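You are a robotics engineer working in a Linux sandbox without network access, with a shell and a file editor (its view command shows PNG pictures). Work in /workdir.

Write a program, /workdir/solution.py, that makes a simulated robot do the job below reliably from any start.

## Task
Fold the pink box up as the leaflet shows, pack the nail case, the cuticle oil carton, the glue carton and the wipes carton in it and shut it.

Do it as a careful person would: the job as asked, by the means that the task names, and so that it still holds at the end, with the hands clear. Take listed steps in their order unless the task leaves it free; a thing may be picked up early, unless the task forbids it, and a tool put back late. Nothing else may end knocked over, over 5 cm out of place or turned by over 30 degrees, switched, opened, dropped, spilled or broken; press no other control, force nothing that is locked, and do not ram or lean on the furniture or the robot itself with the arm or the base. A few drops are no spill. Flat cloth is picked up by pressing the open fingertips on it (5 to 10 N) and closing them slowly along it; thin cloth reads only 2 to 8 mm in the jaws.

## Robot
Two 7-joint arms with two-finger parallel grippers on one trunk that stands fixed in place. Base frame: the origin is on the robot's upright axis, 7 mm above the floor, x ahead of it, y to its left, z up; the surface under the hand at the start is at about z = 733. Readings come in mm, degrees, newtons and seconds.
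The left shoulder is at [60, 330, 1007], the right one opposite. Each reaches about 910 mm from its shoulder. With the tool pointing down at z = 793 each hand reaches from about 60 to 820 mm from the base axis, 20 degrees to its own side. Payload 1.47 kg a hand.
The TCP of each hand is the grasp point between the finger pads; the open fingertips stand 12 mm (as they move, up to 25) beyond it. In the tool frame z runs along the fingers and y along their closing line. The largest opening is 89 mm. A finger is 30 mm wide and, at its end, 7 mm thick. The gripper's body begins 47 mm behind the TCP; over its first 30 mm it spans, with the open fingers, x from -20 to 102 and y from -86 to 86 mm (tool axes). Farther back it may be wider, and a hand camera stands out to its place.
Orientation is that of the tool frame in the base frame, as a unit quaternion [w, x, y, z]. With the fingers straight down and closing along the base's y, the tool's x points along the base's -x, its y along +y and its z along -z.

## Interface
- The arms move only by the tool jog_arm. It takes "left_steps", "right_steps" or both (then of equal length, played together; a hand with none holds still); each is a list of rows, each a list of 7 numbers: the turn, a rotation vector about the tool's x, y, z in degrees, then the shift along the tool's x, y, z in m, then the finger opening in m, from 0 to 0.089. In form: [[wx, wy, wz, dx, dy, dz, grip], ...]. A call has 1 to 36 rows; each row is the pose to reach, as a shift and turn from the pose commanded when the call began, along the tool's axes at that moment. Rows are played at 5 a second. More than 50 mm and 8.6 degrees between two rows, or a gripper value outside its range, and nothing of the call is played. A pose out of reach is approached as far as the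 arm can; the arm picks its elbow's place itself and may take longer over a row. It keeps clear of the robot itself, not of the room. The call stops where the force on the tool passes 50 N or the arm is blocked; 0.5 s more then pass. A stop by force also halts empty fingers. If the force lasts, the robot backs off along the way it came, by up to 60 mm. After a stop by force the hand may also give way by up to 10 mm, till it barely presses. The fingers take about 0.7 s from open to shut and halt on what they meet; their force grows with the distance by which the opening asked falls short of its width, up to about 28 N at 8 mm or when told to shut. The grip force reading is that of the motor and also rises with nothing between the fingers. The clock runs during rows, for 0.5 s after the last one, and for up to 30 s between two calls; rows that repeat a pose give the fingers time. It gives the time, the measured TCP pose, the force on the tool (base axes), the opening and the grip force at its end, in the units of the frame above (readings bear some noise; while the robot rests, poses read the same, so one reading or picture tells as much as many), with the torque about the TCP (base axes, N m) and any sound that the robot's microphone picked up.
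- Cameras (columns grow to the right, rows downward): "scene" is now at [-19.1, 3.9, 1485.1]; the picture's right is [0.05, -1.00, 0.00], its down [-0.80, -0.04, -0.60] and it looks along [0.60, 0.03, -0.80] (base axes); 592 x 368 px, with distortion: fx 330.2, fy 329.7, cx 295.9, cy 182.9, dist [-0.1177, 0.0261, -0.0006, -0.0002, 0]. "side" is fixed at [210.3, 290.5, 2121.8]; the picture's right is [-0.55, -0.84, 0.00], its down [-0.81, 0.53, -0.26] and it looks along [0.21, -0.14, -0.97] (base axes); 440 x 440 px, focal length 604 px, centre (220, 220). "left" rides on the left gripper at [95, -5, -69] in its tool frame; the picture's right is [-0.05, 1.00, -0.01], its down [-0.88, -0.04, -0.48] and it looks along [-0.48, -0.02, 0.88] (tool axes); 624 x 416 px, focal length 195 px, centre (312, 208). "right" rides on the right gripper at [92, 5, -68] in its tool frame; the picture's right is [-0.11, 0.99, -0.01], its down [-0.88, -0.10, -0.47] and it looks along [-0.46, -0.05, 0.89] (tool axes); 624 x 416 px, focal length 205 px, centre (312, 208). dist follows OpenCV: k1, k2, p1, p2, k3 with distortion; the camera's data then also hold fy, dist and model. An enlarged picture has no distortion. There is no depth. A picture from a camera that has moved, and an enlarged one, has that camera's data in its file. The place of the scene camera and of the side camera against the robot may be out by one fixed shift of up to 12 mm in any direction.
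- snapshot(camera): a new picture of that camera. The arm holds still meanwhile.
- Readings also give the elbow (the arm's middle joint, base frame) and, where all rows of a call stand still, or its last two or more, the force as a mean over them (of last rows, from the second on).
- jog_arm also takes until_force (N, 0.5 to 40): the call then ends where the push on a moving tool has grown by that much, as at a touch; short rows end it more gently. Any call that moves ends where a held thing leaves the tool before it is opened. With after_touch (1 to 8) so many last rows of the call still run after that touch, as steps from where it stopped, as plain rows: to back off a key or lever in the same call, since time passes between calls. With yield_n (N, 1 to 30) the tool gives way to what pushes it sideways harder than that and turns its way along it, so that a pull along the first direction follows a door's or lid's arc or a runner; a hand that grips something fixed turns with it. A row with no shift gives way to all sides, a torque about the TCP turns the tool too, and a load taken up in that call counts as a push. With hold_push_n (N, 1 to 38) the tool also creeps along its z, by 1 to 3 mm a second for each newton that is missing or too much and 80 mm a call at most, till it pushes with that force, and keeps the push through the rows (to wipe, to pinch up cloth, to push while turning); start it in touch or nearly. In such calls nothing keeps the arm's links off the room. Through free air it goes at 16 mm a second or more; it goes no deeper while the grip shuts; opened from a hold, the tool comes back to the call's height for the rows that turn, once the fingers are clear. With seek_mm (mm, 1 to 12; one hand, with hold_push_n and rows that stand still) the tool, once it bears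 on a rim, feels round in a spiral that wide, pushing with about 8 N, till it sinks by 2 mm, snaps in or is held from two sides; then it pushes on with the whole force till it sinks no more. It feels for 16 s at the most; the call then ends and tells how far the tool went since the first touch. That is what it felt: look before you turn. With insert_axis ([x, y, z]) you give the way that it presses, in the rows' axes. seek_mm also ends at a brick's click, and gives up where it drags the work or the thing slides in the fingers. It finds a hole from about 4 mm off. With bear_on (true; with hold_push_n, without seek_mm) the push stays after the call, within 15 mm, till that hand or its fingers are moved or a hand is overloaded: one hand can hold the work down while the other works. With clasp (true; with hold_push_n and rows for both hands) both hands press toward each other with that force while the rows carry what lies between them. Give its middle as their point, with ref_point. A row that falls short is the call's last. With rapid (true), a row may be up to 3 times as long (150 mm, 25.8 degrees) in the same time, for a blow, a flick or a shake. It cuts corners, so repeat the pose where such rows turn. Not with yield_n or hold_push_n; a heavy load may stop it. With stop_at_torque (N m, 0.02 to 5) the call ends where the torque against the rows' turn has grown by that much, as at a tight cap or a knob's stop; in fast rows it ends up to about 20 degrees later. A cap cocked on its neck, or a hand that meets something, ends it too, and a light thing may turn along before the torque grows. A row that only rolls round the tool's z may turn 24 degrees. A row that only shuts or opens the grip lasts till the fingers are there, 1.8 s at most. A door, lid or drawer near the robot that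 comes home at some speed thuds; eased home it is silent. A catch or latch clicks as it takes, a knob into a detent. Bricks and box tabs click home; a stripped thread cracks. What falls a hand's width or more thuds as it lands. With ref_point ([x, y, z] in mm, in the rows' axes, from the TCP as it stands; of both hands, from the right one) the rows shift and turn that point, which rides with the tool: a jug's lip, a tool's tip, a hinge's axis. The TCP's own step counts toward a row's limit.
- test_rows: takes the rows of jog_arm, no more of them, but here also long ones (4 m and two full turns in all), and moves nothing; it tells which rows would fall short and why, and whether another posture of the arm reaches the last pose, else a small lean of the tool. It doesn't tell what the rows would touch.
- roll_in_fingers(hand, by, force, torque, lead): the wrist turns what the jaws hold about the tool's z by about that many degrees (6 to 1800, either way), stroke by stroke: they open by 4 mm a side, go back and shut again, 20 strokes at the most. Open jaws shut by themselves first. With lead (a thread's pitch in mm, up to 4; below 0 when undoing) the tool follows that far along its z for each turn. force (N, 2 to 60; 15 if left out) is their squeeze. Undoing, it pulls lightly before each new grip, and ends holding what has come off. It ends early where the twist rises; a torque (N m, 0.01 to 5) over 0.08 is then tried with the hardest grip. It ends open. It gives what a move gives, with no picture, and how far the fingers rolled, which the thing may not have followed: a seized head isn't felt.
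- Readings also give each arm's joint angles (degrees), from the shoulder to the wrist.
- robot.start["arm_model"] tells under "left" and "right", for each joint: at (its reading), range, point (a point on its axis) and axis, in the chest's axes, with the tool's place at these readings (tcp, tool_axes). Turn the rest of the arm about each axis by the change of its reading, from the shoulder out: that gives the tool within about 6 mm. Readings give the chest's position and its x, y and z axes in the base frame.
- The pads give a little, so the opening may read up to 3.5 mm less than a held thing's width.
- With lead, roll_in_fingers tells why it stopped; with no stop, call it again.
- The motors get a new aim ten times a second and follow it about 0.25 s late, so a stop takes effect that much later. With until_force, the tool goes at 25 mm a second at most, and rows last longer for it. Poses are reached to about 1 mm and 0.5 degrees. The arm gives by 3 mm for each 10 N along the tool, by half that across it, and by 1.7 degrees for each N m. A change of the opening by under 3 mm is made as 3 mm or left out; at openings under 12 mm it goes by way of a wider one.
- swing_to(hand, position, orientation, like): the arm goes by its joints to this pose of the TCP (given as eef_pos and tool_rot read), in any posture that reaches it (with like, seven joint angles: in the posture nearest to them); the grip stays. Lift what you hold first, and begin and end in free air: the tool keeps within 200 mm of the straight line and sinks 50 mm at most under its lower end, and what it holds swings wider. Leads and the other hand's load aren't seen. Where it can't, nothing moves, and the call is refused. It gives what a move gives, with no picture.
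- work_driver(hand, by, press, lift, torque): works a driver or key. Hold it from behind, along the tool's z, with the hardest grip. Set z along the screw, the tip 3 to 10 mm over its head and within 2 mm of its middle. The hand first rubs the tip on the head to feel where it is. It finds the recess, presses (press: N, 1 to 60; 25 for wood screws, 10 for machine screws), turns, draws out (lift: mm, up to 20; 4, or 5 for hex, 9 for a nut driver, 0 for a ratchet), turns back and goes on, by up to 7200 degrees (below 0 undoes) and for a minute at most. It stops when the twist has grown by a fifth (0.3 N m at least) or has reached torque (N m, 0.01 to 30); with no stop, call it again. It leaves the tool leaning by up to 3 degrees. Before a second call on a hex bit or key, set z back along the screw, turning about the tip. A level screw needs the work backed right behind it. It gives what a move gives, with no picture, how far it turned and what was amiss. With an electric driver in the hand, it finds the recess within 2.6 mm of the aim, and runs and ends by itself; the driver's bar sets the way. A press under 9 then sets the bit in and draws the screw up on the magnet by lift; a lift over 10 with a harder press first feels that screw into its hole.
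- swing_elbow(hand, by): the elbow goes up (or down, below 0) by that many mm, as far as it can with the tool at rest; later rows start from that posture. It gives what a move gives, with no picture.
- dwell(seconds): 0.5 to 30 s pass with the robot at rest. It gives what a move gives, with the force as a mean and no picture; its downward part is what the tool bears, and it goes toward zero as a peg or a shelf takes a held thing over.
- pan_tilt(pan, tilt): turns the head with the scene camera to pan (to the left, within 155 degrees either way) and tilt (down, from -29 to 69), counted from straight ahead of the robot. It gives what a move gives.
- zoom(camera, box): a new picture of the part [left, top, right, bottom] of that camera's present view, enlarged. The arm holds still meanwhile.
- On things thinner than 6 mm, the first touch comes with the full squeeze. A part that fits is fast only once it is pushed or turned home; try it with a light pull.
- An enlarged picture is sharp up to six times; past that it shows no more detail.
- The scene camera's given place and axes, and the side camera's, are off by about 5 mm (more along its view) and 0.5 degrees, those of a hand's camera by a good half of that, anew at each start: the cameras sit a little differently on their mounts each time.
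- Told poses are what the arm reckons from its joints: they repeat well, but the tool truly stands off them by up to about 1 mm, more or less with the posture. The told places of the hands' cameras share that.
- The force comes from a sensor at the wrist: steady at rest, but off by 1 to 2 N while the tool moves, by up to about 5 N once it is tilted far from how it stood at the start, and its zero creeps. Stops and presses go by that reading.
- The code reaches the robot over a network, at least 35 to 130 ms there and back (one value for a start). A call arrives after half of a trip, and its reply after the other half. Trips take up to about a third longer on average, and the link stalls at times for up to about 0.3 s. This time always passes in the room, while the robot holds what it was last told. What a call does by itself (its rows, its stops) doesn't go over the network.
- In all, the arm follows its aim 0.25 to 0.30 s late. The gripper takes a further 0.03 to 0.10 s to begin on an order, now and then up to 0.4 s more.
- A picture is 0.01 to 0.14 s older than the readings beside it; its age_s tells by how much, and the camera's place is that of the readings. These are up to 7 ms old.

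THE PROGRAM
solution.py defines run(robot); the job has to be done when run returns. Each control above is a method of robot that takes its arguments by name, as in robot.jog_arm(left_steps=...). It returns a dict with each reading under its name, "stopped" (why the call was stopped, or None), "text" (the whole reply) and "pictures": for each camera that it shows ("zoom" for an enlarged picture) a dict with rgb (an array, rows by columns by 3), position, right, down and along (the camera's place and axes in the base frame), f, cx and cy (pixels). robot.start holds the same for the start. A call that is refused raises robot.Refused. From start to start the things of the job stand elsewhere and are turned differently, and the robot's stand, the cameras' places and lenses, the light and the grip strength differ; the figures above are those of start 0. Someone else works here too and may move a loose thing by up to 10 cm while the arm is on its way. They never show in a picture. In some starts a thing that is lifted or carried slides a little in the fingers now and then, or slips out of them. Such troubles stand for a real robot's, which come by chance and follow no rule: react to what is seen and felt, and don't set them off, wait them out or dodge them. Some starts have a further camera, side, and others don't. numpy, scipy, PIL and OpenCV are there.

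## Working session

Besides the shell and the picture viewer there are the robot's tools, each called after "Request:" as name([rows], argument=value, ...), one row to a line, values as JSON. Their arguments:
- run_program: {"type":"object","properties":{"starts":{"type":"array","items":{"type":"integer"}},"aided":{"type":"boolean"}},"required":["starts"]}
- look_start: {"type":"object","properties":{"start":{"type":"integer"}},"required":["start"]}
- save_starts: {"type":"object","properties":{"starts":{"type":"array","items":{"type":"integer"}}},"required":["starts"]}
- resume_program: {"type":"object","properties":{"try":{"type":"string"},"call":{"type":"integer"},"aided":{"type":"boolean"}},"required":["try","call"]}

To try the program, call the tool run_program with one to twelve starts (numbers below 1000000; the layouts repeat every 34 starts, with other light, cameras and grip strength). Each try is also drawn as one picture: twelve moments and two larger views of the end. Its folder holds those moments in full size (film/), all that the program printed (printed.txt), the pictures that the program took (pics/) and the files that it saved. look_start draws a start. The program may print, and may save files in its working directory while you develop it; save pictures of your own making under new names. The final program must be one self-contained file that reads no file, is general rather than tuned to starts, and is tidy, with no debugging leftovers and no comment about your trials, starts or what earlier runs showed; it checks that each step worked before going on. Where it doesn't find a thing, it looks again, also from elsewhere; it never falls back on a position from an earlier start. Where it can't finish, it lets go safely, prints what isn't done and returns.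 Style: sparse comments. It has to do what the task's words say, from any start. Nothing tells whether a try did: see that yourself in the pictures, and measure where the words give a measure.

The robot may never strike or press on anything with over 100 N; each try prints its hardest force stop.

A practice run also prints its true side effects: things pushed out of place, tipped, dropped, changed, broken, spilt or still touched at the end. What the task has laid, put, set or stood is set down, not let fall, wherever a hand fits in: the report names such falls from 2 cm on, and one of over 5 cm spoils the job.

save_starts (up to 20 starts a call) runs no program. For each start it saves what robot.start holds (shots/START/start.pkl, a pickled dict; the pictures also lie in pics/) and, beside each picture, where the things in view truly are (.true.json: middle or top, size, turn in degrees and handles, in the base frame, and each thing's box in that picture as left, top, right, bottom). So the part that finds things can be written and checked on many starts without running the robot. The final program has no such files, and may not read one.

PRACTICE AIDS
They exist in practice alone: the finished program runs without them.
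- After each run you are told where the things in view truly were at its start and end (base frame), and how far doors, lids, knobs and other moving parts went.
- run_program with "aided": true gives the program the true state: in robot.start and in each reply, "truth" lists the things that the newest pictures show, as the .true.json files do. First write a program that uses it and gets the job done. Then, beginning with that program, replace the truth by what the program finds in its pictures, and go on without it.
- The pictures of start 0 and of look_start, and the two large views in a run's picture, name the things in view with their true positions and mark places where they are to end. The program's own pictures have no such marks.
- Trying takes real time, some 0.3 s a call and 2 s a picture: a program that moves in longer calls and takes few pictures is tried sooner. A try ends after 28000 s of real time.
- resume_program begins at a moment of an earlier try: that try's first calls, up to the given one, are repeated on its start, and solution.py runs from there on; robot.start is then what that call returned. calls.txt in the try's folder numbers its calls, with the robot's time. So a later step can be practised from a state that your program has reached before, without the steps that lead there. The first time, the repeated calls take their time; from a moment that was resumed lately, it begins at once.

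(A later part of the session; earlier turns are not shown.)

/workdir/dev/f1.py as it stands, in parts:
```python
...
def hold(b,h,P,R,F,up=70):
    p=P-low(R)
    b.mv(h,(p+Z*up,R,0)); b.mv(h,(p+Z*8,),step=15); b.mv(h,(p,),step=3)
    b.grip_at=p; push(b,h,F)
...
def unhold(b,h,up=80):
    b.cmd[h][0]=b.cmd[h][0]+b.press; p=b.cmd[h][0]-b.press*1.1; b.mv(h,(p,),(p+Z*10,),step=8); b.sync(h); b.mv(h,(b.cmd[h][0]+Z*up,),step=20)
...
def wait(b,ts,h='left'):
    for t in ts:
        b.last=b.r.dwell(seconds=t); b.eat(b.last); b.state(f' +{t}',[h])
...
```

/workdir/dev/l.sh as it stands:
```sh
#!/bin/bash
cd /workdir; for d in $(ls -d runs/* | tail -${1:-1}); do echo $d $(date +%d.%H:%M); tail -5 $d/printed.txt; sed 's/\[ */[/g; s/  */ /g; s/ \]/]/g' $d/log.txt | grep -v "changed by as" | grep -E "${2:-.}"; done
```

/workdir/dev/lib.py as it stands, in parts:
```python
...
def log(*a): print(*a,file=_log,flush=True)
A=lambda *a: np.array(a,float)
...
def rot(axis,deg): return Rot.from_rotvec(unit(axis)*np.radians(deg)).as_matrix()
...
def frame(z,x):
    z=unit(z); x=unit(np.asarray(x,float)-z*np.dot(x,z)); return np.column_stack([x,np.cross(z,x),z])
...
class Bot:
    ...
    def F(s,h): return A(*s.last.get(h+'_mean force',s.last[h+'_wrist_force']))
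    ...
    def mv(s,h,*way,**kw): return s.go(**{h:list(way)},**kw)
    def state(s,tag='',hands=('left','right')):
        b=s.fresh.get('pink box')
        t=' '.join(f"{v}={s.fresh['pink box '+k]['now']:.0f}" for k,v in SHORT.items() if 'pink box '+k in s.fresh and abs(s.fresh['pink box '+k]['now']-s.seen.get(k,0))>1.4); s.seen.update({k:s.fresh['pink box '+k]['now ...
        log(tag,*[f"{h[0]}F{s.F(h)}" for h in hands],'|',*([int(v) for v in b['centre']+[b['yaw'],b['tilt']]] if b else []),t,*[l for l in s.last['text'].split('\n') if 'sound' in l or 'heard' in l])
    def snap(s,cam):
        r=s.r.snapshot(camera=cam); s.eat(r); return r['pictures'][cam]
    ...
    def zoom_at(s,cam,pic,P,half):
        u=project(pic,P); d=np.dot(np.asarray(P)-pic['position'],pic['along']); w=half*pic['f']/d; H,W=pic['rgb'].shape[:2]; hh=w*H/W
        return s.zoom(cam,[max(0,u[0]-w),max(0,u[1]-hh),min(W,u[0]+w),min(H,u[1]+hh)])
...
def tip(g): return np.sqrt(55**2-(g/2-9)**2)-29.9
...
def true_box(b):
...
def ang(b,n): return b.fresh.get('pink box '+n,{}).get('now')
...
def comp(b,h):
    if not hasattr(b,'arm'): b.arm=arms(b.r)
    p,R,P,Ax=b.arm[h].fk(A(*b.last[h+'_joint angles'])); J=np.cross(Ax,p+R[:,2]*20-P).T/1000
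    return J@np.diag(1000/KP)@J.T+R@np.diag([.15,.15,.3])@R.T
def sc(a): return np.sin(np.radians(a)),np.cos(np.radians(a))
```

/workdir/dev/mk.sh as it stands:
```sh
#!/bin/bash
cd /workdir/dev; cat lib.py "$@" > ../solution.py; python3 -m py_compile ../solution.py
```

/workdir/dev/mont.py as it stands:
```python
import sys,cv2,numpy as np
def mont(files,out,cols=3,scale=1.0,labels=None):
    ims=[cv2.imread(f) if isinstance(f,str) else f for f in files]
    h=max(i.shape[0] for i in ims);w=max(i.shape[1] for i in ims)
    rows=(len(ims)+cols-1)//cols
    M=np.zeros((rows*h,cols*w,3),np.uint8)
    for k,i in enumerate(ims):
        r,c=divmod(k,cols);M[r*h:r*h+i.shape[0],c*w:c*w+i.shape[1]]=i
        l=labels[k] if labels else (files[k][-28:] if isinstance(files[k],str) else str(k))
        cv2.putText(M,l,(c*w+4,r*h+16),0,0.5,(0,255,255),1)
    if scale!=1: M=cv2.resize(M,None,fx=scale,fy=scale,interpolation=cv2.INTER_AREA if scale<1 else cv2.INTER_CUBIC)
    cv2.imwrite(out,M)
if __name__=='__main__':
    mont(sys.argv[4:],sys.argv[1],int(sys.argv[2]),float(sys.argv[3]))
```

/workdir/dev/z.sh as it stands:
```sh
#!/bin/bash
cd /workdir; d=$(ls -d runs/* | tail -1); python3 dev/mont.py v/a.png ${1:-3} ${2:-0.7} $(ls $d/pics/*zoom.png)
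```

```bash
cd /workdir; sed -n 203,214p runs/051*/calls.txt | tr '\n' ';'
cat > dev/f2.py <<'E'
def lidpt(a1,a2,s,w=0):
    d=lambda a:A(0,sc(a)[1],sc(a)[0])
    return A(0,91.5,1.5)+48*d(a1)+s*d(a1+a2)+w*d(a1+a2+90)
def shut(b,S,a0=6):
    c,Rb=true_box(b); W=lambda *p:c+Rb@A(*p); h='left'; U=X*-15
    def pose(a,s,lean,bw=90):
        R=Rb@rot(X,-lean)@frame(-Z,X); a1=min(a,bw)
        return W(*(lidpt(a1,a-a1,s,-1.5)+U))-R@A(0,-44.4,tip(88.8)),R,89
    def at(a):
        if a<=45: p,R,g=pose(a,173,45); return p+R[:,2]*20,R,g
        return pose(a,np.interp(a,[120,148],[153,128]),np.interp(a,[45,105],[45,2]))
    def tuck(a,phi,f):
        w=88.8*sc(phi)[0]-1.5; se,we=173+40*sc(f)[1]+1.5,40*sc(f)[0]
        s=se-(w-we)*np.tan(np.radians(phi)) if w>we else 174.5+w/np.tan(np.radians(f))
        return pose(a,s-88.8*sc(phi)[1],180-a-phi,np.interp(a,[148,180],[86,88]))
    p,R,_=at(a0); b.mv(h,(p+Rb@Y*30+Z*130,R,89)); b.mv(h,(p+Rb@Y*30,),at(a0),step=15); b.state('touch')
    b.mv(h,*[at(x) for x in range(a0,148,4)]); b.state('pushed'); b.zoom_at('scene',S,W(0,-30,90),130)
    for q in[(148,30,52),(148,33,66),(148,35,80),(150,30,90),(155,22,97),(163,14,100),(167,14,99),(171,14,95)]:
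        b.mv(h,tuck(*q),step=5,astep=3); b.state(f'tuck {q}')
        if np.linalg.norm(b.F(h))>15: return
    b.zoom_at('scene',S,W(0,-30,90),130)
    for q in[(173,7,88),(177,2,60),(181,-1,60)]:
        b.mv(h,pose(q[0],88,180-q[0]-q[1],88),step=5,astep=3); b.state(f'home {q}')
    b.mv(h,(b.cmd[h][0]+Z*10,),(b.cmd[h][0]+Z*100+Rb@Y*100,),step=10); b.state('off'); unhold(b,'right',60)
    for t in(1,5,10,20): wait(b,(t,)); log(ang(b,"lid"),ang(b,"back wall"),ang(b,'lid flap'))
    b.zoom_at('scene',S,W(0,-30,90),130)
E
cat > dev/e7.py <<'E'
def run(robot):
    b=Bot(robot); S=b.snap('scene'); c,Rb=true_box(b); W=lambda *p:c+Rb@A(*p); h='left'; b.press=comp(b,'right')@A(0,0,-30)
    b.mv(h,(W(0,300,220),Rb@frame(-Z,X+Y)))
    unhold(b,'right',10); Rr=Rb@frame(A(0,1.2,-1),X); b.mv('right',(W(0,-70,90),),(W(50,-130,110),Rr))
    hold(b,'right',W(50,-90,51),Rr,A(0,0,-33),up=30); shut(b,S)
E
dev/mk.sh f1.py f2.py e7.py
```

```text
203 414.3 s jog_arm;204 417.1 s jog_arm;205 419.6 s jog_arm;206 420.8 s jog_arm;207 425.4 s jog_arm;208 426.6 s jog_arm;209 427.7 s jog_arm;210 431.7 s jog_arm;211 433.4 s jog_arm;212 434.2 s jog_arm;213 436.1 s jog_arm;214 437.6 s jog_arm;
```

Request:
resume_program(try="051_start16", call=209, aided=true)

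```text
start 16: the program ran to its end; ended at 511 s after 34 calls; force stops 0; side effects: none; picture: runs/052_start16/film.png
truly, at the start (base frame, mm): pink box middle [533.0, 101.0, 735.0], turned 6.0 degrees; nail case middle [695.0, -300.0, 747.0], turned -162.0 degrees; pink box inside top [533.0, 103.0, 736.0], turned 6.0 degrees; cuticle oil carton middle [753.0, -262.0, 750.0], turned 113.0 degrees; glue carton middle [776.0, -208.0, 747.0], turned -66.0 degrees; wipes carton middle [824.0, -190.0, 746.0], turned -39.0 degrees; pink box left back ear middle [412.0, 205.0, 735.0], turned to 0.0 degrees (shut 90.0, open 0.0); pink box left side middle [423.0, 90.0, 735.0], turned to 0.0 degrees (shut 90.0, open 0.0); pink box back wall middle [522.0, 216.0, 735.0], turned to -0.0 degrees (shut 90.0, open 0.0); pink box left lid wing middle [410.0, 319.0, 735.0], turned to 0.0 degrees (shut 90.0, open 0.0); pink box left front ear middle [435.0, -27.0, 735.0], turned to -0.0 degrees (shut 90.0, open 0.0); pink box lid middle [511.0, 326.0, 735.0], turned to 0.0 degrees (shut 90.0, open 0.0); pink box front wall middle [545.0, -14.0, 735.0], turned to -0.0 degrees (shut 90.0, open 0.0); pink box right back ear middle [632.0, 227.0, 735.0], turned to 0.0 degrees (shut 90.0, open 0.0); pink box right side middle [644.0, 112.0, 735.0], turned to 0.0 degrees (shut 90.0, open 0.0); pink box wall top middle [548.0, -41.0, 735.0], turned to -0.0 degrees (shut 90.0, open 0.0)
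truly, at the end (base frame, mm): pink box middle [572.0, 105.0, 735.0], turned 4.0 degrees; nail case middle [695.0, -300.0, 747.0], turned -162.0 degrees; pink box inside top [572.0, 107.0, 737.0], turned 4.0 degrees; cuticle oil carton middle [753.0, -262.0, 750.0], turned 113.0 degrees; glue carton middle [776.0, -208.0, 747.0], turned -66.0 degrees; wipes carton middle [824.0, -190.0, 746.0], turned -39.0 degrees; pink box wall top middle [578.0, 17.0, 783.0], turned to 87.5 degrees (shut 90.0, open 0.0); pink box front wall middle [578.0, 14.0, 759.0], turned to 89.4 degrees (shut 90.0, open 0.0); pink box inner wall middle [578.0, 21.0, 760.0], turned to 91.6 degrees (shut 90.0, open 0.0); pink box left back ear middle [507.0, 188.0, 759.0], turned to 91.7 degrees (shut 90.0, open 0.0); pink box left front ear middle [521.0, 13.0, 759.0], turned to 89.6 degrees (shut 90.0, open 0.0); pink box right side middle [659.0, 111.0, 759.0], turned to 90.0 degrees (shut 90.0, open 0.0); pink box right back ear middle [626.0, 196.0, 759.0], turned to 92.0 degrees (shut 90.0, open 0.0); pink box back wall middle [565.0, 218.0, 745.0], turned to 25.0 degrees (shut 90.0, open 0.0); pink box left side middle [486.0, 99.0, 759.0], turned to 89.9 degrees (shut 90.0, open 0.0); pink box lid middle [558.0, 326.0, 745.0], turned to -31.7 degrees (shut 90.0, open 0.0)
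truly, parts that move: pink box left back ear turns from 90 (shut) to 0 (open) degrees: 0 at the start, 0 to 160.4 on the way, 91.7 at the end; pink box left side turns from 90 (shut) to 0 (open) degrees: 0 at the start, 0 to 89.9 on the way, 89.9 at the end; pink box back wall turns from 90 (shut) to 0 (open) degrees: -0 at the start, -0.1 to 60.8 on the way, 25 at the end; pink box left lid wing turns from 90 (shut) to 0 (open) degrees: 0 at the start, 0 to 91.8 on the way, 91 at the end; pink box left front ear turns from 90 (shut) to 0 (open) degrees: -0 at the start, -0 to 90 on the way, 89.6 at the end; pink box lid turns from 90 (shut) to 0 (open) degrees: 0 at the start, -71.4 to 0.1 on the way, -31.7 at the end; pink box front wall turns from 90 (shut) to 0 (open) degrees: -0 at the start, -0 to 90.5 on the way, 89.4 at the end; pink box right back ear turns from 90 (shut) to 0 (open) degrees: 0 at the start, 0 to 161.4 on the way, 92 at the end
```

```bash
cd /workdir && dev/l.sh | sed 's/pink box //g' | head -62; dev/z.sh 3 1 2>/dev/null
```

```text
runs/052_start16 04.14:49
hold [-0.6 0.7 -1.6] rF[-1.7 -1.2 31.3] | 571 108 735 4 0 LS=90 RS=90 LB=92 RB=92 FW=90 WT=84 LID=-3 LW=91 RW=93 FL=52
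touch lF[1.6 7.2 3.5] rF[-1.2 -8.3 34.] | 574 100 735 4 0 WT=86 BW=58 LID=-71 FL=29
pushed lF[0.1 0.1 -0.1] rF[-1.1 -7.9 33.8] | 574 100 735 4 0 BW=26 LID=-32
tuck (148, 30, 52) lF[0.2 -0.2 0.] rF[-1.2 -8.1 33.8] | 574 100 735 4 0 LF=90 IW=92
tuck (148, 33, 66) lF[0.2 0. -0.1] rF[-1.1 -7.7 33.8] | 574 100 735 4 0 
tuck (148, 35, 80) lF[0.2 0. 0.] rF[-0.8 -7.5 33.5] | 574 100 735 4 0 
tuck (150, 30, 90) lF[0.2 -0.1 0.] rF[-1.2 -7.9 33.7] | 574 100 735 4 0 
tuck (155, 22, 97) lF[0.2 -0.2 0.3] rF[-0.6 -7.6 33.4] | 574 100 735 4 0 
tuck (163, 14, 100) lF[0.2 -0.1 -0.1] rF[-1.1 -7.6 33.7] | 574 100 735 4 0 
tuck (167, 14, 99) lF[0. 0.1 -0.1] rF[-1.1 -7.8 33.8] | 574 100 735 4 0 
tuck (171, 14, 95) lF[0.2 0. 0.] rF[-0.9 -7.3 33.6] | 574 100 735 4 0 
home (173, 7, 88) lF[0.4 0.1 -0.2] rF[-0.9 -7.4 33.7] | 574 100 735 4 0 
home (177, 2, 60) lF[0.4 -0.1 0.1] rF[-1.1 -7.7 33.8] | 574 100 735 4 0 
home (181, -1, 60) lF[0.3 -0.2 -0.1] rF[-0.6 -7.5 33.5] | 574 100 735 4 0 
off lF[0.1 -0.3 -0.5] rF[-0.8 -7.5 33.5] | 574 100 735 4 0 WT=87
 +1 lF[0.2 -0.1 -0.1] | 572 105 735 4 0 
-31.7 25.0 None
 +5 lF[0.1 -0.2 -0.2] | 572 105 735 4 0 
-31.7 25.0 None
 +10 lF[0.1 -0.2 -0.1] | 572 105 735 4 0 
-31.7 25.0 None
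 +20 lF[0.1 -0.1 -0.1] | 572 105 735 4 0 
-31.7 25.0 None
```

```bash
cd /workdir && sed -i "s/p+Rb@Y\*30+Z\*130/p+Rb@Y*115+Z*130/; s/b.mv(h,(p+Rb@Y\*30,),at(a0),step=15); b.state('touch')/b.mv(h,(p+Rb@Y*115+Z*10,),(p+Rb@Y*20+Z*10,),at(a0+3),step=15); b.state('touch'); a0+=3/" dev/f2.py; dev/mk.sh f1.py f2.py e7.py
```

```text
(no output)
```

Request:
resume_program(try="051_start16", call=209, aided=true)

```text
start 16: the program ran to its end; ended at 461 s after 18 calls; force stops 0; side effects: order box front is still touched; order box roll is still touched; order box lid is still touched; order box flap is still touched; picture: runs/053_start16/film.png
truly, at the start (base frame, mm): pink box middle [533.0, 101.0, 735.0], turned 6.0 degrees; nail case middle [695.0, -300.0, 747.0], turned -162.0 degrees; pink box inside top [533.0, 103.0, 736.0], turned 6.0 degrees; cuticle oil carton middle [753.0, -262.0, 750.0], turned 113.0 degrees; glue carton middle [776.0, -208.0, 747.0], turned -66.0 degrees; wipes carton middle [824.0, -190.0, 746.0], turned -39.0 degrees; pink box left back ear middle [412.0, 205.0, 735.0], turned to 0.0 degrees (shut 90.0, open 0.0); pink box left side middle [423.0, 90.0, 735.0], turned to 0.0 degrees (shut 90.0, open 0.0); pink box back wall middle [522.0, 216.0, 735.0], turned to -0.0 degrees (shut 90.0, open 0.0); pink box left lid wing middle [410.0, 319.0, 735.0], turned to 0.0 degrees (shut 90.0, open 0.0); pink box left front ear middle [435.0, -27.0, 735.0], turned to -0.0 degrees (shut 90.0, open 0.0); pink box lid middle [511.0, 326.0, 735.0], turned to 0.0 degrees (shut 90.0, open 0.0); pink box front wall middle [545.0, -14.0, 735.0], turned to -0.0 degrees (shut 90.0, open 0.0); pink box right back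 ear middle [632.0, 227.0, 735.0], turned to 0.0 degrees (shut 90.0, open 0.0); pink box right side middle [644.0, 112.0, 735.0], turned to 0.0 degrees (shut 90.0, open 0.0); pink box wall top middle [548.0, -41.0, 735.0], turned to -0.0 degrees (shut 90.0, open 0.0)
truly, at the end (base frame, mm): pink box middle [571.0, 108.0, 735.0], turned 4.0 degrees; nail case middle [695.0, -300.0, 747.0], turned -162.0 degrees; pink box inside top [571.0, 110.0, 736.0], turned 4.0 degrees; cuticle oil carton middle [753.0, -262.0, 750.0], turned 113.0 degrees; glue carton middle [776.0, -208.0, 747.0], turned -66.0 degrees; wipes carton middle [824.0, -190.0, 746.0], turned -39.0 degrees; pink box lid flap middle [575.0, 42.0, 870.0], turned to 52.9 degrees (shut 90.0, open 0.0); pink box wall top middle [577.0, 20.0, 783.0], turned to 87.1 degrees (shut 90.0, open 0.0); pink box front wall middle [577.0, 17.0, 759.0], turned to 90.5 degrees (shut 90.0, open 0.0); pink box inner wall middle [576.0, 24.0, 760.0], turned to 92.0 degrees (shut 90.0, open 0.0); pink box lid middle [569.0, 133.0, 830.0], turned to 64.5 degrees (shut 90.0, open 0.0); pink box left lid wing middle [489.0, 115.0, 816.0], turned to 91.0 degrees (shut 90.0, open 0.0); pink box left front ear middle [519.0, 16.0, 759.0], turned to 90.0 degrees (shut 90.0, open 0.0); pink box right lid wing middle [651.0, 125.0, 816.0], turned to 92.7 degrees (shut 90.0, open 0.0); pink box right side middle [657.0, 113.0, 759.0], turned to 90.0 degrees (shut 90.0, open 0.0); pink box left side middle [485.0, 102.0, 759.0], turned to 89.9 degrees (shut 90.0, open 0.0)
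truly, parts that move: pink box left back ear turns from 90 (shut) to 0 (open) degrees: 0 at the start, 0 to 91.8 on the way, 91.7 at the end; pink box left side turns from 90 (shut) to 0 (open) degrees: 0 at the start, 0 to 89.9 on the way, 89.9 at the end; pink box back wall turns from 90 (shut) to 0 (open) degrees: -0 at the start, -0 to 11.9 on the way, 11.9 at the end; pink box left lid wing turns from 90 (shut) to 0 (open) degrees: 0 at the start, 0 to 91 on the way, 91 at the end; pink box left front ear turns from 90 (shut) to 0 (open) degrees: -0 at the start, -0 to 90 on the way, 90 at the end; pink box lid turns from 90 (shut) to 0 (open) degrees: 0 at the start, -3.2 to 65.1 on the way, 64.5 at the end; pink box front wall turns from 90 (shut) to 0 (open) degrees: -0 at the start, -0 to 90.5 on the way, 90.5 at the end; pink box right back ear turns from 90 (shut) to 0 (open) degrees: 0 at the start, 0 to 92.1 on the way, 92.1 at the end
```

```bash
cd /workdir && dev/l.sh | sed 's/pink box //g' | head -62; dev/z.sh 3 1 2>/dev/null
```

```text
runs/053_start16 04.14:50
hold [-0.9 1.2 -1.5] rF[-2.5 -1.5 31.1] | 571 108 735 4 0 LS=90 RS=90 RB=92 LF=90 RF=90 FW=90 WT=85 IW=94 LW=91 FL=52
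touch lF[0.6 2.3 0.4] rF[-2. -1.1 31.6] | 571 108 735 4 0 IW=93 LID=-3 RW=93 FL=63
pushed lF[0.5 0.6 0.3] rF[-1.7 -0.7 31.4] | 571 108 735 4 0 WT=87 LID=54 FL=41
tuck (148, 30, 52) lF[-1.1 -1.3 2.4] rF[-1.7 -0.6 31.3] | 571 108 735 4 0 LID=57
tuck (148, 33, 66) lF[0. -1. 2.5] rF[-2.5 -1.2 32.1] | 571 108 735 4 0 LID=65 FL=46
tuck (148, 35, 80) lF[0. -3.6 6.5] rF[-2.2 -1.3 31.9] | 571 108 735 4 0 FL=56
tuck (150, 30, 90) lF[-1.2 -7.5 14.] rF[-0.1 -0.3 31.1] | 571 108 735 4 0 FL=53
```

```bash
cd /workdir && python3 - <<'E'
s=open('dev/f2.py').read()
s=s.replace("""        if a<=45: p,R,g=pose(a,173,45); return p+R[:,2]*20,R,g
        return pose(a,np.interp(a,[120,148],[153,128]),np.interp(a,[45,105],[45,2]))""","""        if a<=30: p,R,g=pose(a,173,60); return p+R[:,2]*14,R,g
        return pose(a,np.interp(a,[30,120,148],[159,153,128]),np.interp(a,[30,105],[60,2]))""")
s=s.replace("(p+Rb@Y*115+Z*10,),(p+Rb@Y*20+Z*10,),at(a0+3)","(p+Rb@Y*115+Z*2,),(p+Z*2,),at(a0+3)")
s=s.replace("[(148,30,52),(148,33,66),(148,35,80),(150,30,90),(155,22,97),(163,14,100),(167,14,99),(171,14,95)]","[(148,28,50),(148,34,66),(148,38,82),(148,40,100),(150,33,102),(153,27,102),(157,21,102),(163,14,100),(167,14,99),(171,14,95)]")
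open('dev/f2.py','w').write(s)
E
dev/mk.sh f1.py f2.py e7.py
```

```text
(no output)
```

Request:
resume_program(try="051_start16", call=209, aided=true)

```text
start 16: the program ran to its end; ended at 467 s after 24 calls; force stops 0; side effects: order box front is still touched; order box roll is still touched; order box lid is still touched; order box flap is still touched; picture: runs/054_start16/film.png
truly, at the start (base frame, mm): pink box middle [533.0, 101.0, 735.0], turned 6.0 degrees; nail case middle [695.0, -300.0, 747.0], turned -162.0 degrees; pink box inside top [533.0, 103.0, 736.0], turned 6.0 degrees; cuticle oil carton middle [753.0, -262.0, 750.0], turned 113.0 degrees; glue carton middle [776.0, -208.0, 747.0], turned -66.0 degrees; wipes carton middle [824.0, -190.0, 746.0], turned -39.0 degrees; pink box left back ear middle [412.0, 205.0, 735.0], turned to 0.0 degrees (shut 90.0, open 0.0); pink box left side middle [423.0, 90.0, 735.0], turned to 0.0 degrees (shut 90.0, open 0.0); pink box back wall middle [522.0, 216.0, 735.0], turned to -0.0 degrees (shut 90.0, open 0.0); pink box left lid wing middle [410.0, 319.0, 735.0], turned to 0.0 degrees (shut 90.0, open 0.0); pink box left front ear middle [435.0, -27.0, 735.0], turned to -0.0 degrees (shut 90.0, open 0.0); pink box lid middle [511.0, 326.0, 735.0], turned to 0.0 degrees (shut 90.0, open 0.0); pink box front wall middle [545.0, -14.0, 735.0], turned to -0.0 degrees (shut 90.0, open 0.0); pink box right back ear middle [632.0, 227.0, 735.0], turned to 0.0 degrees (shut 90.0, open 0.0); pink box right side middle [644.0, 112.0, 735.0], turned to 0.0 degrees (shut 90.0, open 0.0); pink box wall top middle [548.0, -41.0, 735.0], turned to -0.0 degrees (shut 90.0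, open 0.0)
truly, at the end (base frame, mm): pink box middle [571.0, 108.0, 735.0], turned 4.0 degrees; nail case middle [695.0, -300.0, 747.0], turned -162.0 degrees; pink box inside top [571.0, 110.0, 736.0], turned 4.0 degrees; cuticle oil carton middle [753.0, -262.0, 750.0], turned 113.0 degrees; glue carton middle [776.0, -208.0, 747.0], turned -66.0 degrees; wipes carton middle [824.0, -190.0, 746.0], turned -39.0 degrees; pink box lid flap middle [576.0, 31.0, 811.0], turned to 87.8 degrees (shut 90.0, open 0.0); pink box lid middle [570.0, 120.0, 806.0], turned to 78.5 degrees (shut 90.0, open 0.0); pink box wall top middle [577.0, 20.0, 783.0], turned to 90.5 degrees (shut 90.0, open 0.0); pink box front wall middle [577.0, 16.0, 759.0], turned to 89.4 degrees (shut 90.0, open 0.0); pink box inner wall middle [576.0, 23.0, 759.0], turned to 88.6 degrees (shut 90.0, open 0.0); pink box left lid wing middle [489.0, 106.0, 789.0], turned to 90.5 degrees (shut 90.0, open 0.0); pink box left front ear middle [519.0, 16.0, 759.0], turned to 89.6 degrees (shut 90.0, open 0.0); pink box left side middle [485.0, 102.0, 759.0], turned to 89.9 degrees (shut 90.0, open 0.0); pink box right lid wing middle [652.0, 117.0, 789.0], turned to 91.7 degrees (shut 90.0, open 0.0); pink box right side middle [657.0, 113.0, 759.0], turned to 90.0 degrees (shut 90.0, open 0.0)
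truly, parts that move: pink box left back ear turns from 90 (shut) to 0 (open) degrees: 0 at the start, 0 to 91.8 on the way, 91.7 at the end; pink box left side turns from 90 (shut) to 0 (open) degrees: 0 at the start, 0 to 89.9 on the way, 89.9 at the end; pink box back wall turns from 90 (shut) to 0 (open) degrees: -0 at the start, -0 to 11.9 on the way, 11.9 at the end; pink box left lid wing turns from 90 (shut) to 0 (open) degrees: 0 at the start, 0 to 91 on the way, 90.5 at the end; pink box left front ear turns from 90 (shut) to 0 (open) degrees: -0 at the start, -0 to 90 on the way, 89.6 at the end; pink box lid turns from 90 (shut) to 0 (open) degrees: 0 at the start, -3.2 to 78.5 on the way, 78.5 at the end; pink box front wall turns from 90 (shut) to 0 (open) degrees: -0 at the start, -0 to 90.5 on the way, 89.4 at the end; pink box right back ear turns from 90 (shut) to 0 (open) degrees: 0 at the start, 0 to 92.1 on the way, 92.1 at the end
```

```bash
cd /workdir && dev/l.sh | sed 's/pink box //g' | head -62; dev/z.sh 3 1 2>/dev/null
```

```text
runs/054_start16 04.14:52
hold [-0.9 1.2 -1.5] rF[-2.5 -1.5 31.1] | 571 108 735 4 0 LS=90 RS=90 RB=92 LF=90 RF=90 FW=90 WT=85 IW=94 LW=91 FL=52
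touch lF[0.4 0. -0.2] rF[-2.4 -1.3 32.1] | 571 108 735 4 0 WT=86 IW=93 LID=-3 RW=93
pushed lF[0.5 0. 1.] rF[-2.1 -0.9 31.7] | 571 108 735 4 0 LID=54
tuck (148, 28, 50) lF[0.4 -0.1 0.9] rF[-2.1 -1.1 31.7] | 571 108 735 4 0 LID=56
tuck (148, 34, 66) lF[-0.6 -0.5 1.6] rF[-2. -0.9 31.8] | 571 108 735 4 0 LID=61 FL=59
tuck (148, 38, 82) lF[-0.7 -1.8 2.3] rF[-2. -0.7 31.6] | 571 108 735 4 0 LID=65 FL=68
tuck (148, 40, 100) lF[-0.5 -4. 8.8] rF[-1.8 -0.9 31.3] | 571 108 735 4 0 FL=86
tuck (150, 33, 102) lF[-0.4 -2.7 6.5] rF[-2. -0.9 31.8] | 571 108 735 4 0 FL=93
tuck (153, 27, 102) lF[0.2 -2.7 4.5] rF[-2.6 -1.2 32.] | 571 108 735 4 0 LID=68 FL=95
tuck (157, 21, 102) lF[0.7 -2.7 3.1] rF[-1.7 -0.7 31.5] | 571 108 735 4 0 LID=71
tuck (163, 14, 100) lF[0.9 -3.2 2.3] rF[-2.4 -1.1 32.3] | 571 108 735 4 0 LID=76 FL=90
tuck (167, 14, 99) lF[0. -2.1 5.7] rF[-1.9 -1.1 31.8] | 571 108 735 4 0 LID=78
tuck (171, 14, 95) lF[-5.5 0.7 16.2] rF[-0.3 -1.5 31.1] | 571 108 735 4 0 WT=90 IW=89 FL=88
```

```bash
cd /workdir && python3 - <<'E'
s=open('dev/f2.py').read()
s=s.replace("(153,27,102),(157,21,102),(163,14,100),(167,14,99),(171,14,95)]","(153,27,104),(157,21,108),(163,15,116),(167,15,116),(170,15,114)]")
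s=s.replace("b.state(f'tuck {q}')","b.state(f'tuck {q} {Rb.T@(b.fresh[\"pink box lid flap\"][\"pivot\"]-c)}',[h])")
open('dev/f2.py','w').write(s)
E
dev/mk.sh f1.py f2.py e7.py
```

```text
(no output)
```

Request:
resume_program(try="051_start16", call=209, aided=true)

```text
start 16: the program ran to its end; ended at 516 s after 36 calls; force stops 0; side effects: none; picture: runs/055_start16/film.png
truly, at the start (base frame, mm): pink box middle [533.0, 101.0, 735.0], turned 6.0 degrees; nail case middle [695.0, -300.0, 747.0], turned -162.0 degrees; pink box inside top [533.0, 103.0, 736.0], turned 6.0 degrees; cuticle oil carton middle [753.0, -262.0, 750.0], turned 113.0 degrees; glue carton middle [776.0, -208.0, 747.0], turned -66.0 degrees; wipes carton middle [824.0, -190.0, 746.0], turned -39.0 degrees; pink box left back ear middle [412.0, 205.0, 735.0], turned to 0.0 degrees (shut 90.0, open 0.0); pink box left side middle [423.0, 90.0, 735.0], turned to 0.0 degrees (shut 90.0, open 0.0); pink box back wall middle [522.0, 216.0, 735.0], turned to -0.0 degrees (shut 90.0, open 0.0); pink box left lid wing middle [410.0, 319.0, 735.0], turned to 0.0 degrees (shut 90.0, open 0.0); pink box left front ear middle [435.0, -27.0, 735.0], turned to -0.0 degrees (shut 90.0, open 0.0); pink box lid middle [511.0, 326.0, 735.0], turned to 0.0 degrees (shut 90.0, open 0.0); pink box front wall middle [545.0, -14.0, 735.0], turned to -0.0 degrees (shut 90.0, open 0.0); pink box right back ear middle [632.0, 227.0, 735.0], turned to 0.0 degrees (shut 90.0, open 0.0); pink box right side middle [644.0, 112.0, 735.0], turned to 0.0 degrees (shut 90.0, open 0.0); pink box wall top middle [548.0, -41.0, 735.0], turned to -0.0 degrees (shut 90.0, open 0.0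)
truly, at the end (base frame, mm): pink box middle [571.0, 108.0, 735.0], turned 4.0 degrees; nail case middle [695.0, -300.0, 747.0], turned -162.0 degrees; cuticle oil carton middle [753.0, -262.0, 750.0], turned 113.0 degrees; glue carton middle [776.0, -208.0, 747.0], turned -66.0 degrees; wipes carton middle [824.0, -190.0, 746.0], turned -39.0 degrees; pink box wall top middle [577.0, 20.0, 783.0], turned to 89.0 degrees (shut 90.0, open 0.0); pink box lid flap middle [576.0, 28.0, 763.0], turned to 85.4 degrees (shut 90.0, open 0.0); pink box front wall middle [577.0, 17.0, 759.0], turned to 89.5 degrees (shut 90.0, open 0.0); pink box inner wall middle [576.0, 23.0, 759.0], turned to 91.5 degrees (shut 90.0, open 0.0); pink box lid middle [571.0, 115.0, 783.0], turned to 92.8 degrees (shut 90.0, open 0.0); pink box back wall middle [565.0, 201.0, 759.0], turned to 87.4 degrees (shut 90.0, open 0.0); pink box left back ear middle [506.0, 193.0, 759.0], turned to 89.4 degrees (shut 90.0, open 0.0); pink box right lid wing middle [652.0, 117.0, 764.0], turned to 91.1 degrees (shut 90.0, open 0.0); pink box left front ear middle [520.0, 16.0, 759.0], turned to 89.6 degrees (shut 90.0, open 0.0); pink box right side middle [657.0, 114.0, 759.0], turned to 90.0 degrees (shut 90.0, open 0.0); pink box left lid wing middle [489.0, 107.0, 764.0], turned to 90.0 degrees (shut 90.0, open 0.0)
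truly, parts that move: pink box left back ear turns from 90 (shut) to 0 (open) degrees: 0 at the start, 0 to 91.8 on the way, 89.4 at the end; pink box left side turns from 90 (shut) to 0 (open) degrees: 0 at the start, 0 to 89.9 on the way, 89.9 at the end; pink box back wall turns from 90 (shut) to 0 (open) degrees: -0 at the start, -0 to 87.4 on the way, 87.4 at the end; pink box left lid wing turns from 90 (shut) to 0 (open) degrees: 0 at the start, 0 to 91 on the way, 90 at the end; pink box left front ear turns from 90 (shut) to 0 (open) degrees: -0 at the start, -0 to 90 on the way, 89.6 at the end; pink box lid turns from 90 (shut) to 0 (open) degrees: 0 at the start, -3.2 to 92.9 on the way, 92.8 at the end; pink box front wall turns from 90 (shut) to 0 (open) degrees: -0 at the start, -0 to 90.5 on the way, 89.5 at the end; pink box right back ear turns from 90 (shut) to 0 (open) degrees: 0 at the start, 0 to 92.1 on the way, 92.1 at the end
```

```bash
cd /workdir && dev/l.sh | sed 's/pink box //g' | head -62; dev/z.sh 3 1 2>/dev/null
```

```text
runs/055_start16 04.14:57
hold [-0.9 1.2 -1.5] rF[-2.5 -1.5 31.1] | 571 108 735 4 0 LS=90 RS=90 RB=92 LF=90 RF=90 FW=90 WT=85 IW=94 LW=91 FL=52
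touch lF[0.4 0. -0.2] rF[-2.4 -1.3 32.1] | 571 108 735 4 0 WT=86 IW=93 LID=-3 RW=93
pushed lF[0.5 0. 1.] rF[-2.1 -0.9 31.7] | 571 108 735 4 0 LID=54
tuck (148, 28, 50) [-0.3 -52.7 145.] lF[0.4 -0.1 0.9] | 571 108 735 4 0 LID=56
tuck (148, 34, 66) [-0.1 -50.7 143.] lF[-0.6 -0.5 1.6] | 571 108 735 4 0 LID=61 FL=59
tuck (148, 38, 82) [0. -48.7 142.] lF[-0.7 -1.8 2.3] | 571 108 735 4 0 LID=65 FL=68
tuck (148, 40, 100) [0.1 -47.7 143.] lF[-0.9 -4.1 8.5] | 571 108 735 4 0 FL=86
tuck (150, 33, 102) [-0.1 -50.7 139.] lF[-0.1 -2.4 5.8] | 571 108 735 4 0 FL=94
tuck (153, 27, 104) [-0.4 -54.7 132.] lF[0.4 -2.2 4.4] | 571 108 735 4 0 LID=68 FL=97
tuck (157, 21, 108) [0.2 -60.7 121.] lF[0.3 -3.1 3.5] | 571 108 735 4 0 LID=71 FL=100
tuck (163, 15, 116) [-0.2 -66.7 109.] lF[0.1 -4.5 3.9] | 571 108 735 4 0 LID=75 FL=106
tuck (167, 15, 116) [-0.5 -70.7 97.] lF[0.7 -4.1 3.6] | 571 108 735 4 0 LID=78 RW=91
tuck (170, 15, 114) [0.3 -73.8 88.] lF[1.3 -4.4 2.9] | 571 108 735 4 0 LID=81
home (173, 7, 88) lF[1.2 -0.7 1.9] rF[-0.5 -0.7 31.4] | 571 108 735 4 0 LID=85 FL=92
home (177, 2, 60) lF[0.4 -0.8 1.4] rF[-0.9 -0.8 31.6] | 571 108 735 4 0 WT=88 LID=89 FL=89
home (181, -1, 60) lF[1.5 0.1 2.] rF[-0.6 -0.5 31.4] | 571 108 735 4 0 LID=93 FL=86
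off lF[0.2 -0.1 -0.1] rF[-0.6 -0.5 31.6] | 571 108 735 4 0 BW=87
 +1 lF[0.2 -0.1 -0.1] | 571 108 735 4 0 LB=89
92.8 87.4 85.4
 +5 lF[0.2 -0.1 -0.1] | 571 108 735 4 0 
92.8 87.4 85.4
 +10 lF[0.2 -0.1 -0.1] | 571 108 735 4 0 
92.8 87.4 85.4
 +20 lF[0.2 -0.1 -0.1] | 571 108 735 4 0 
92.8 87.4 85.4
```

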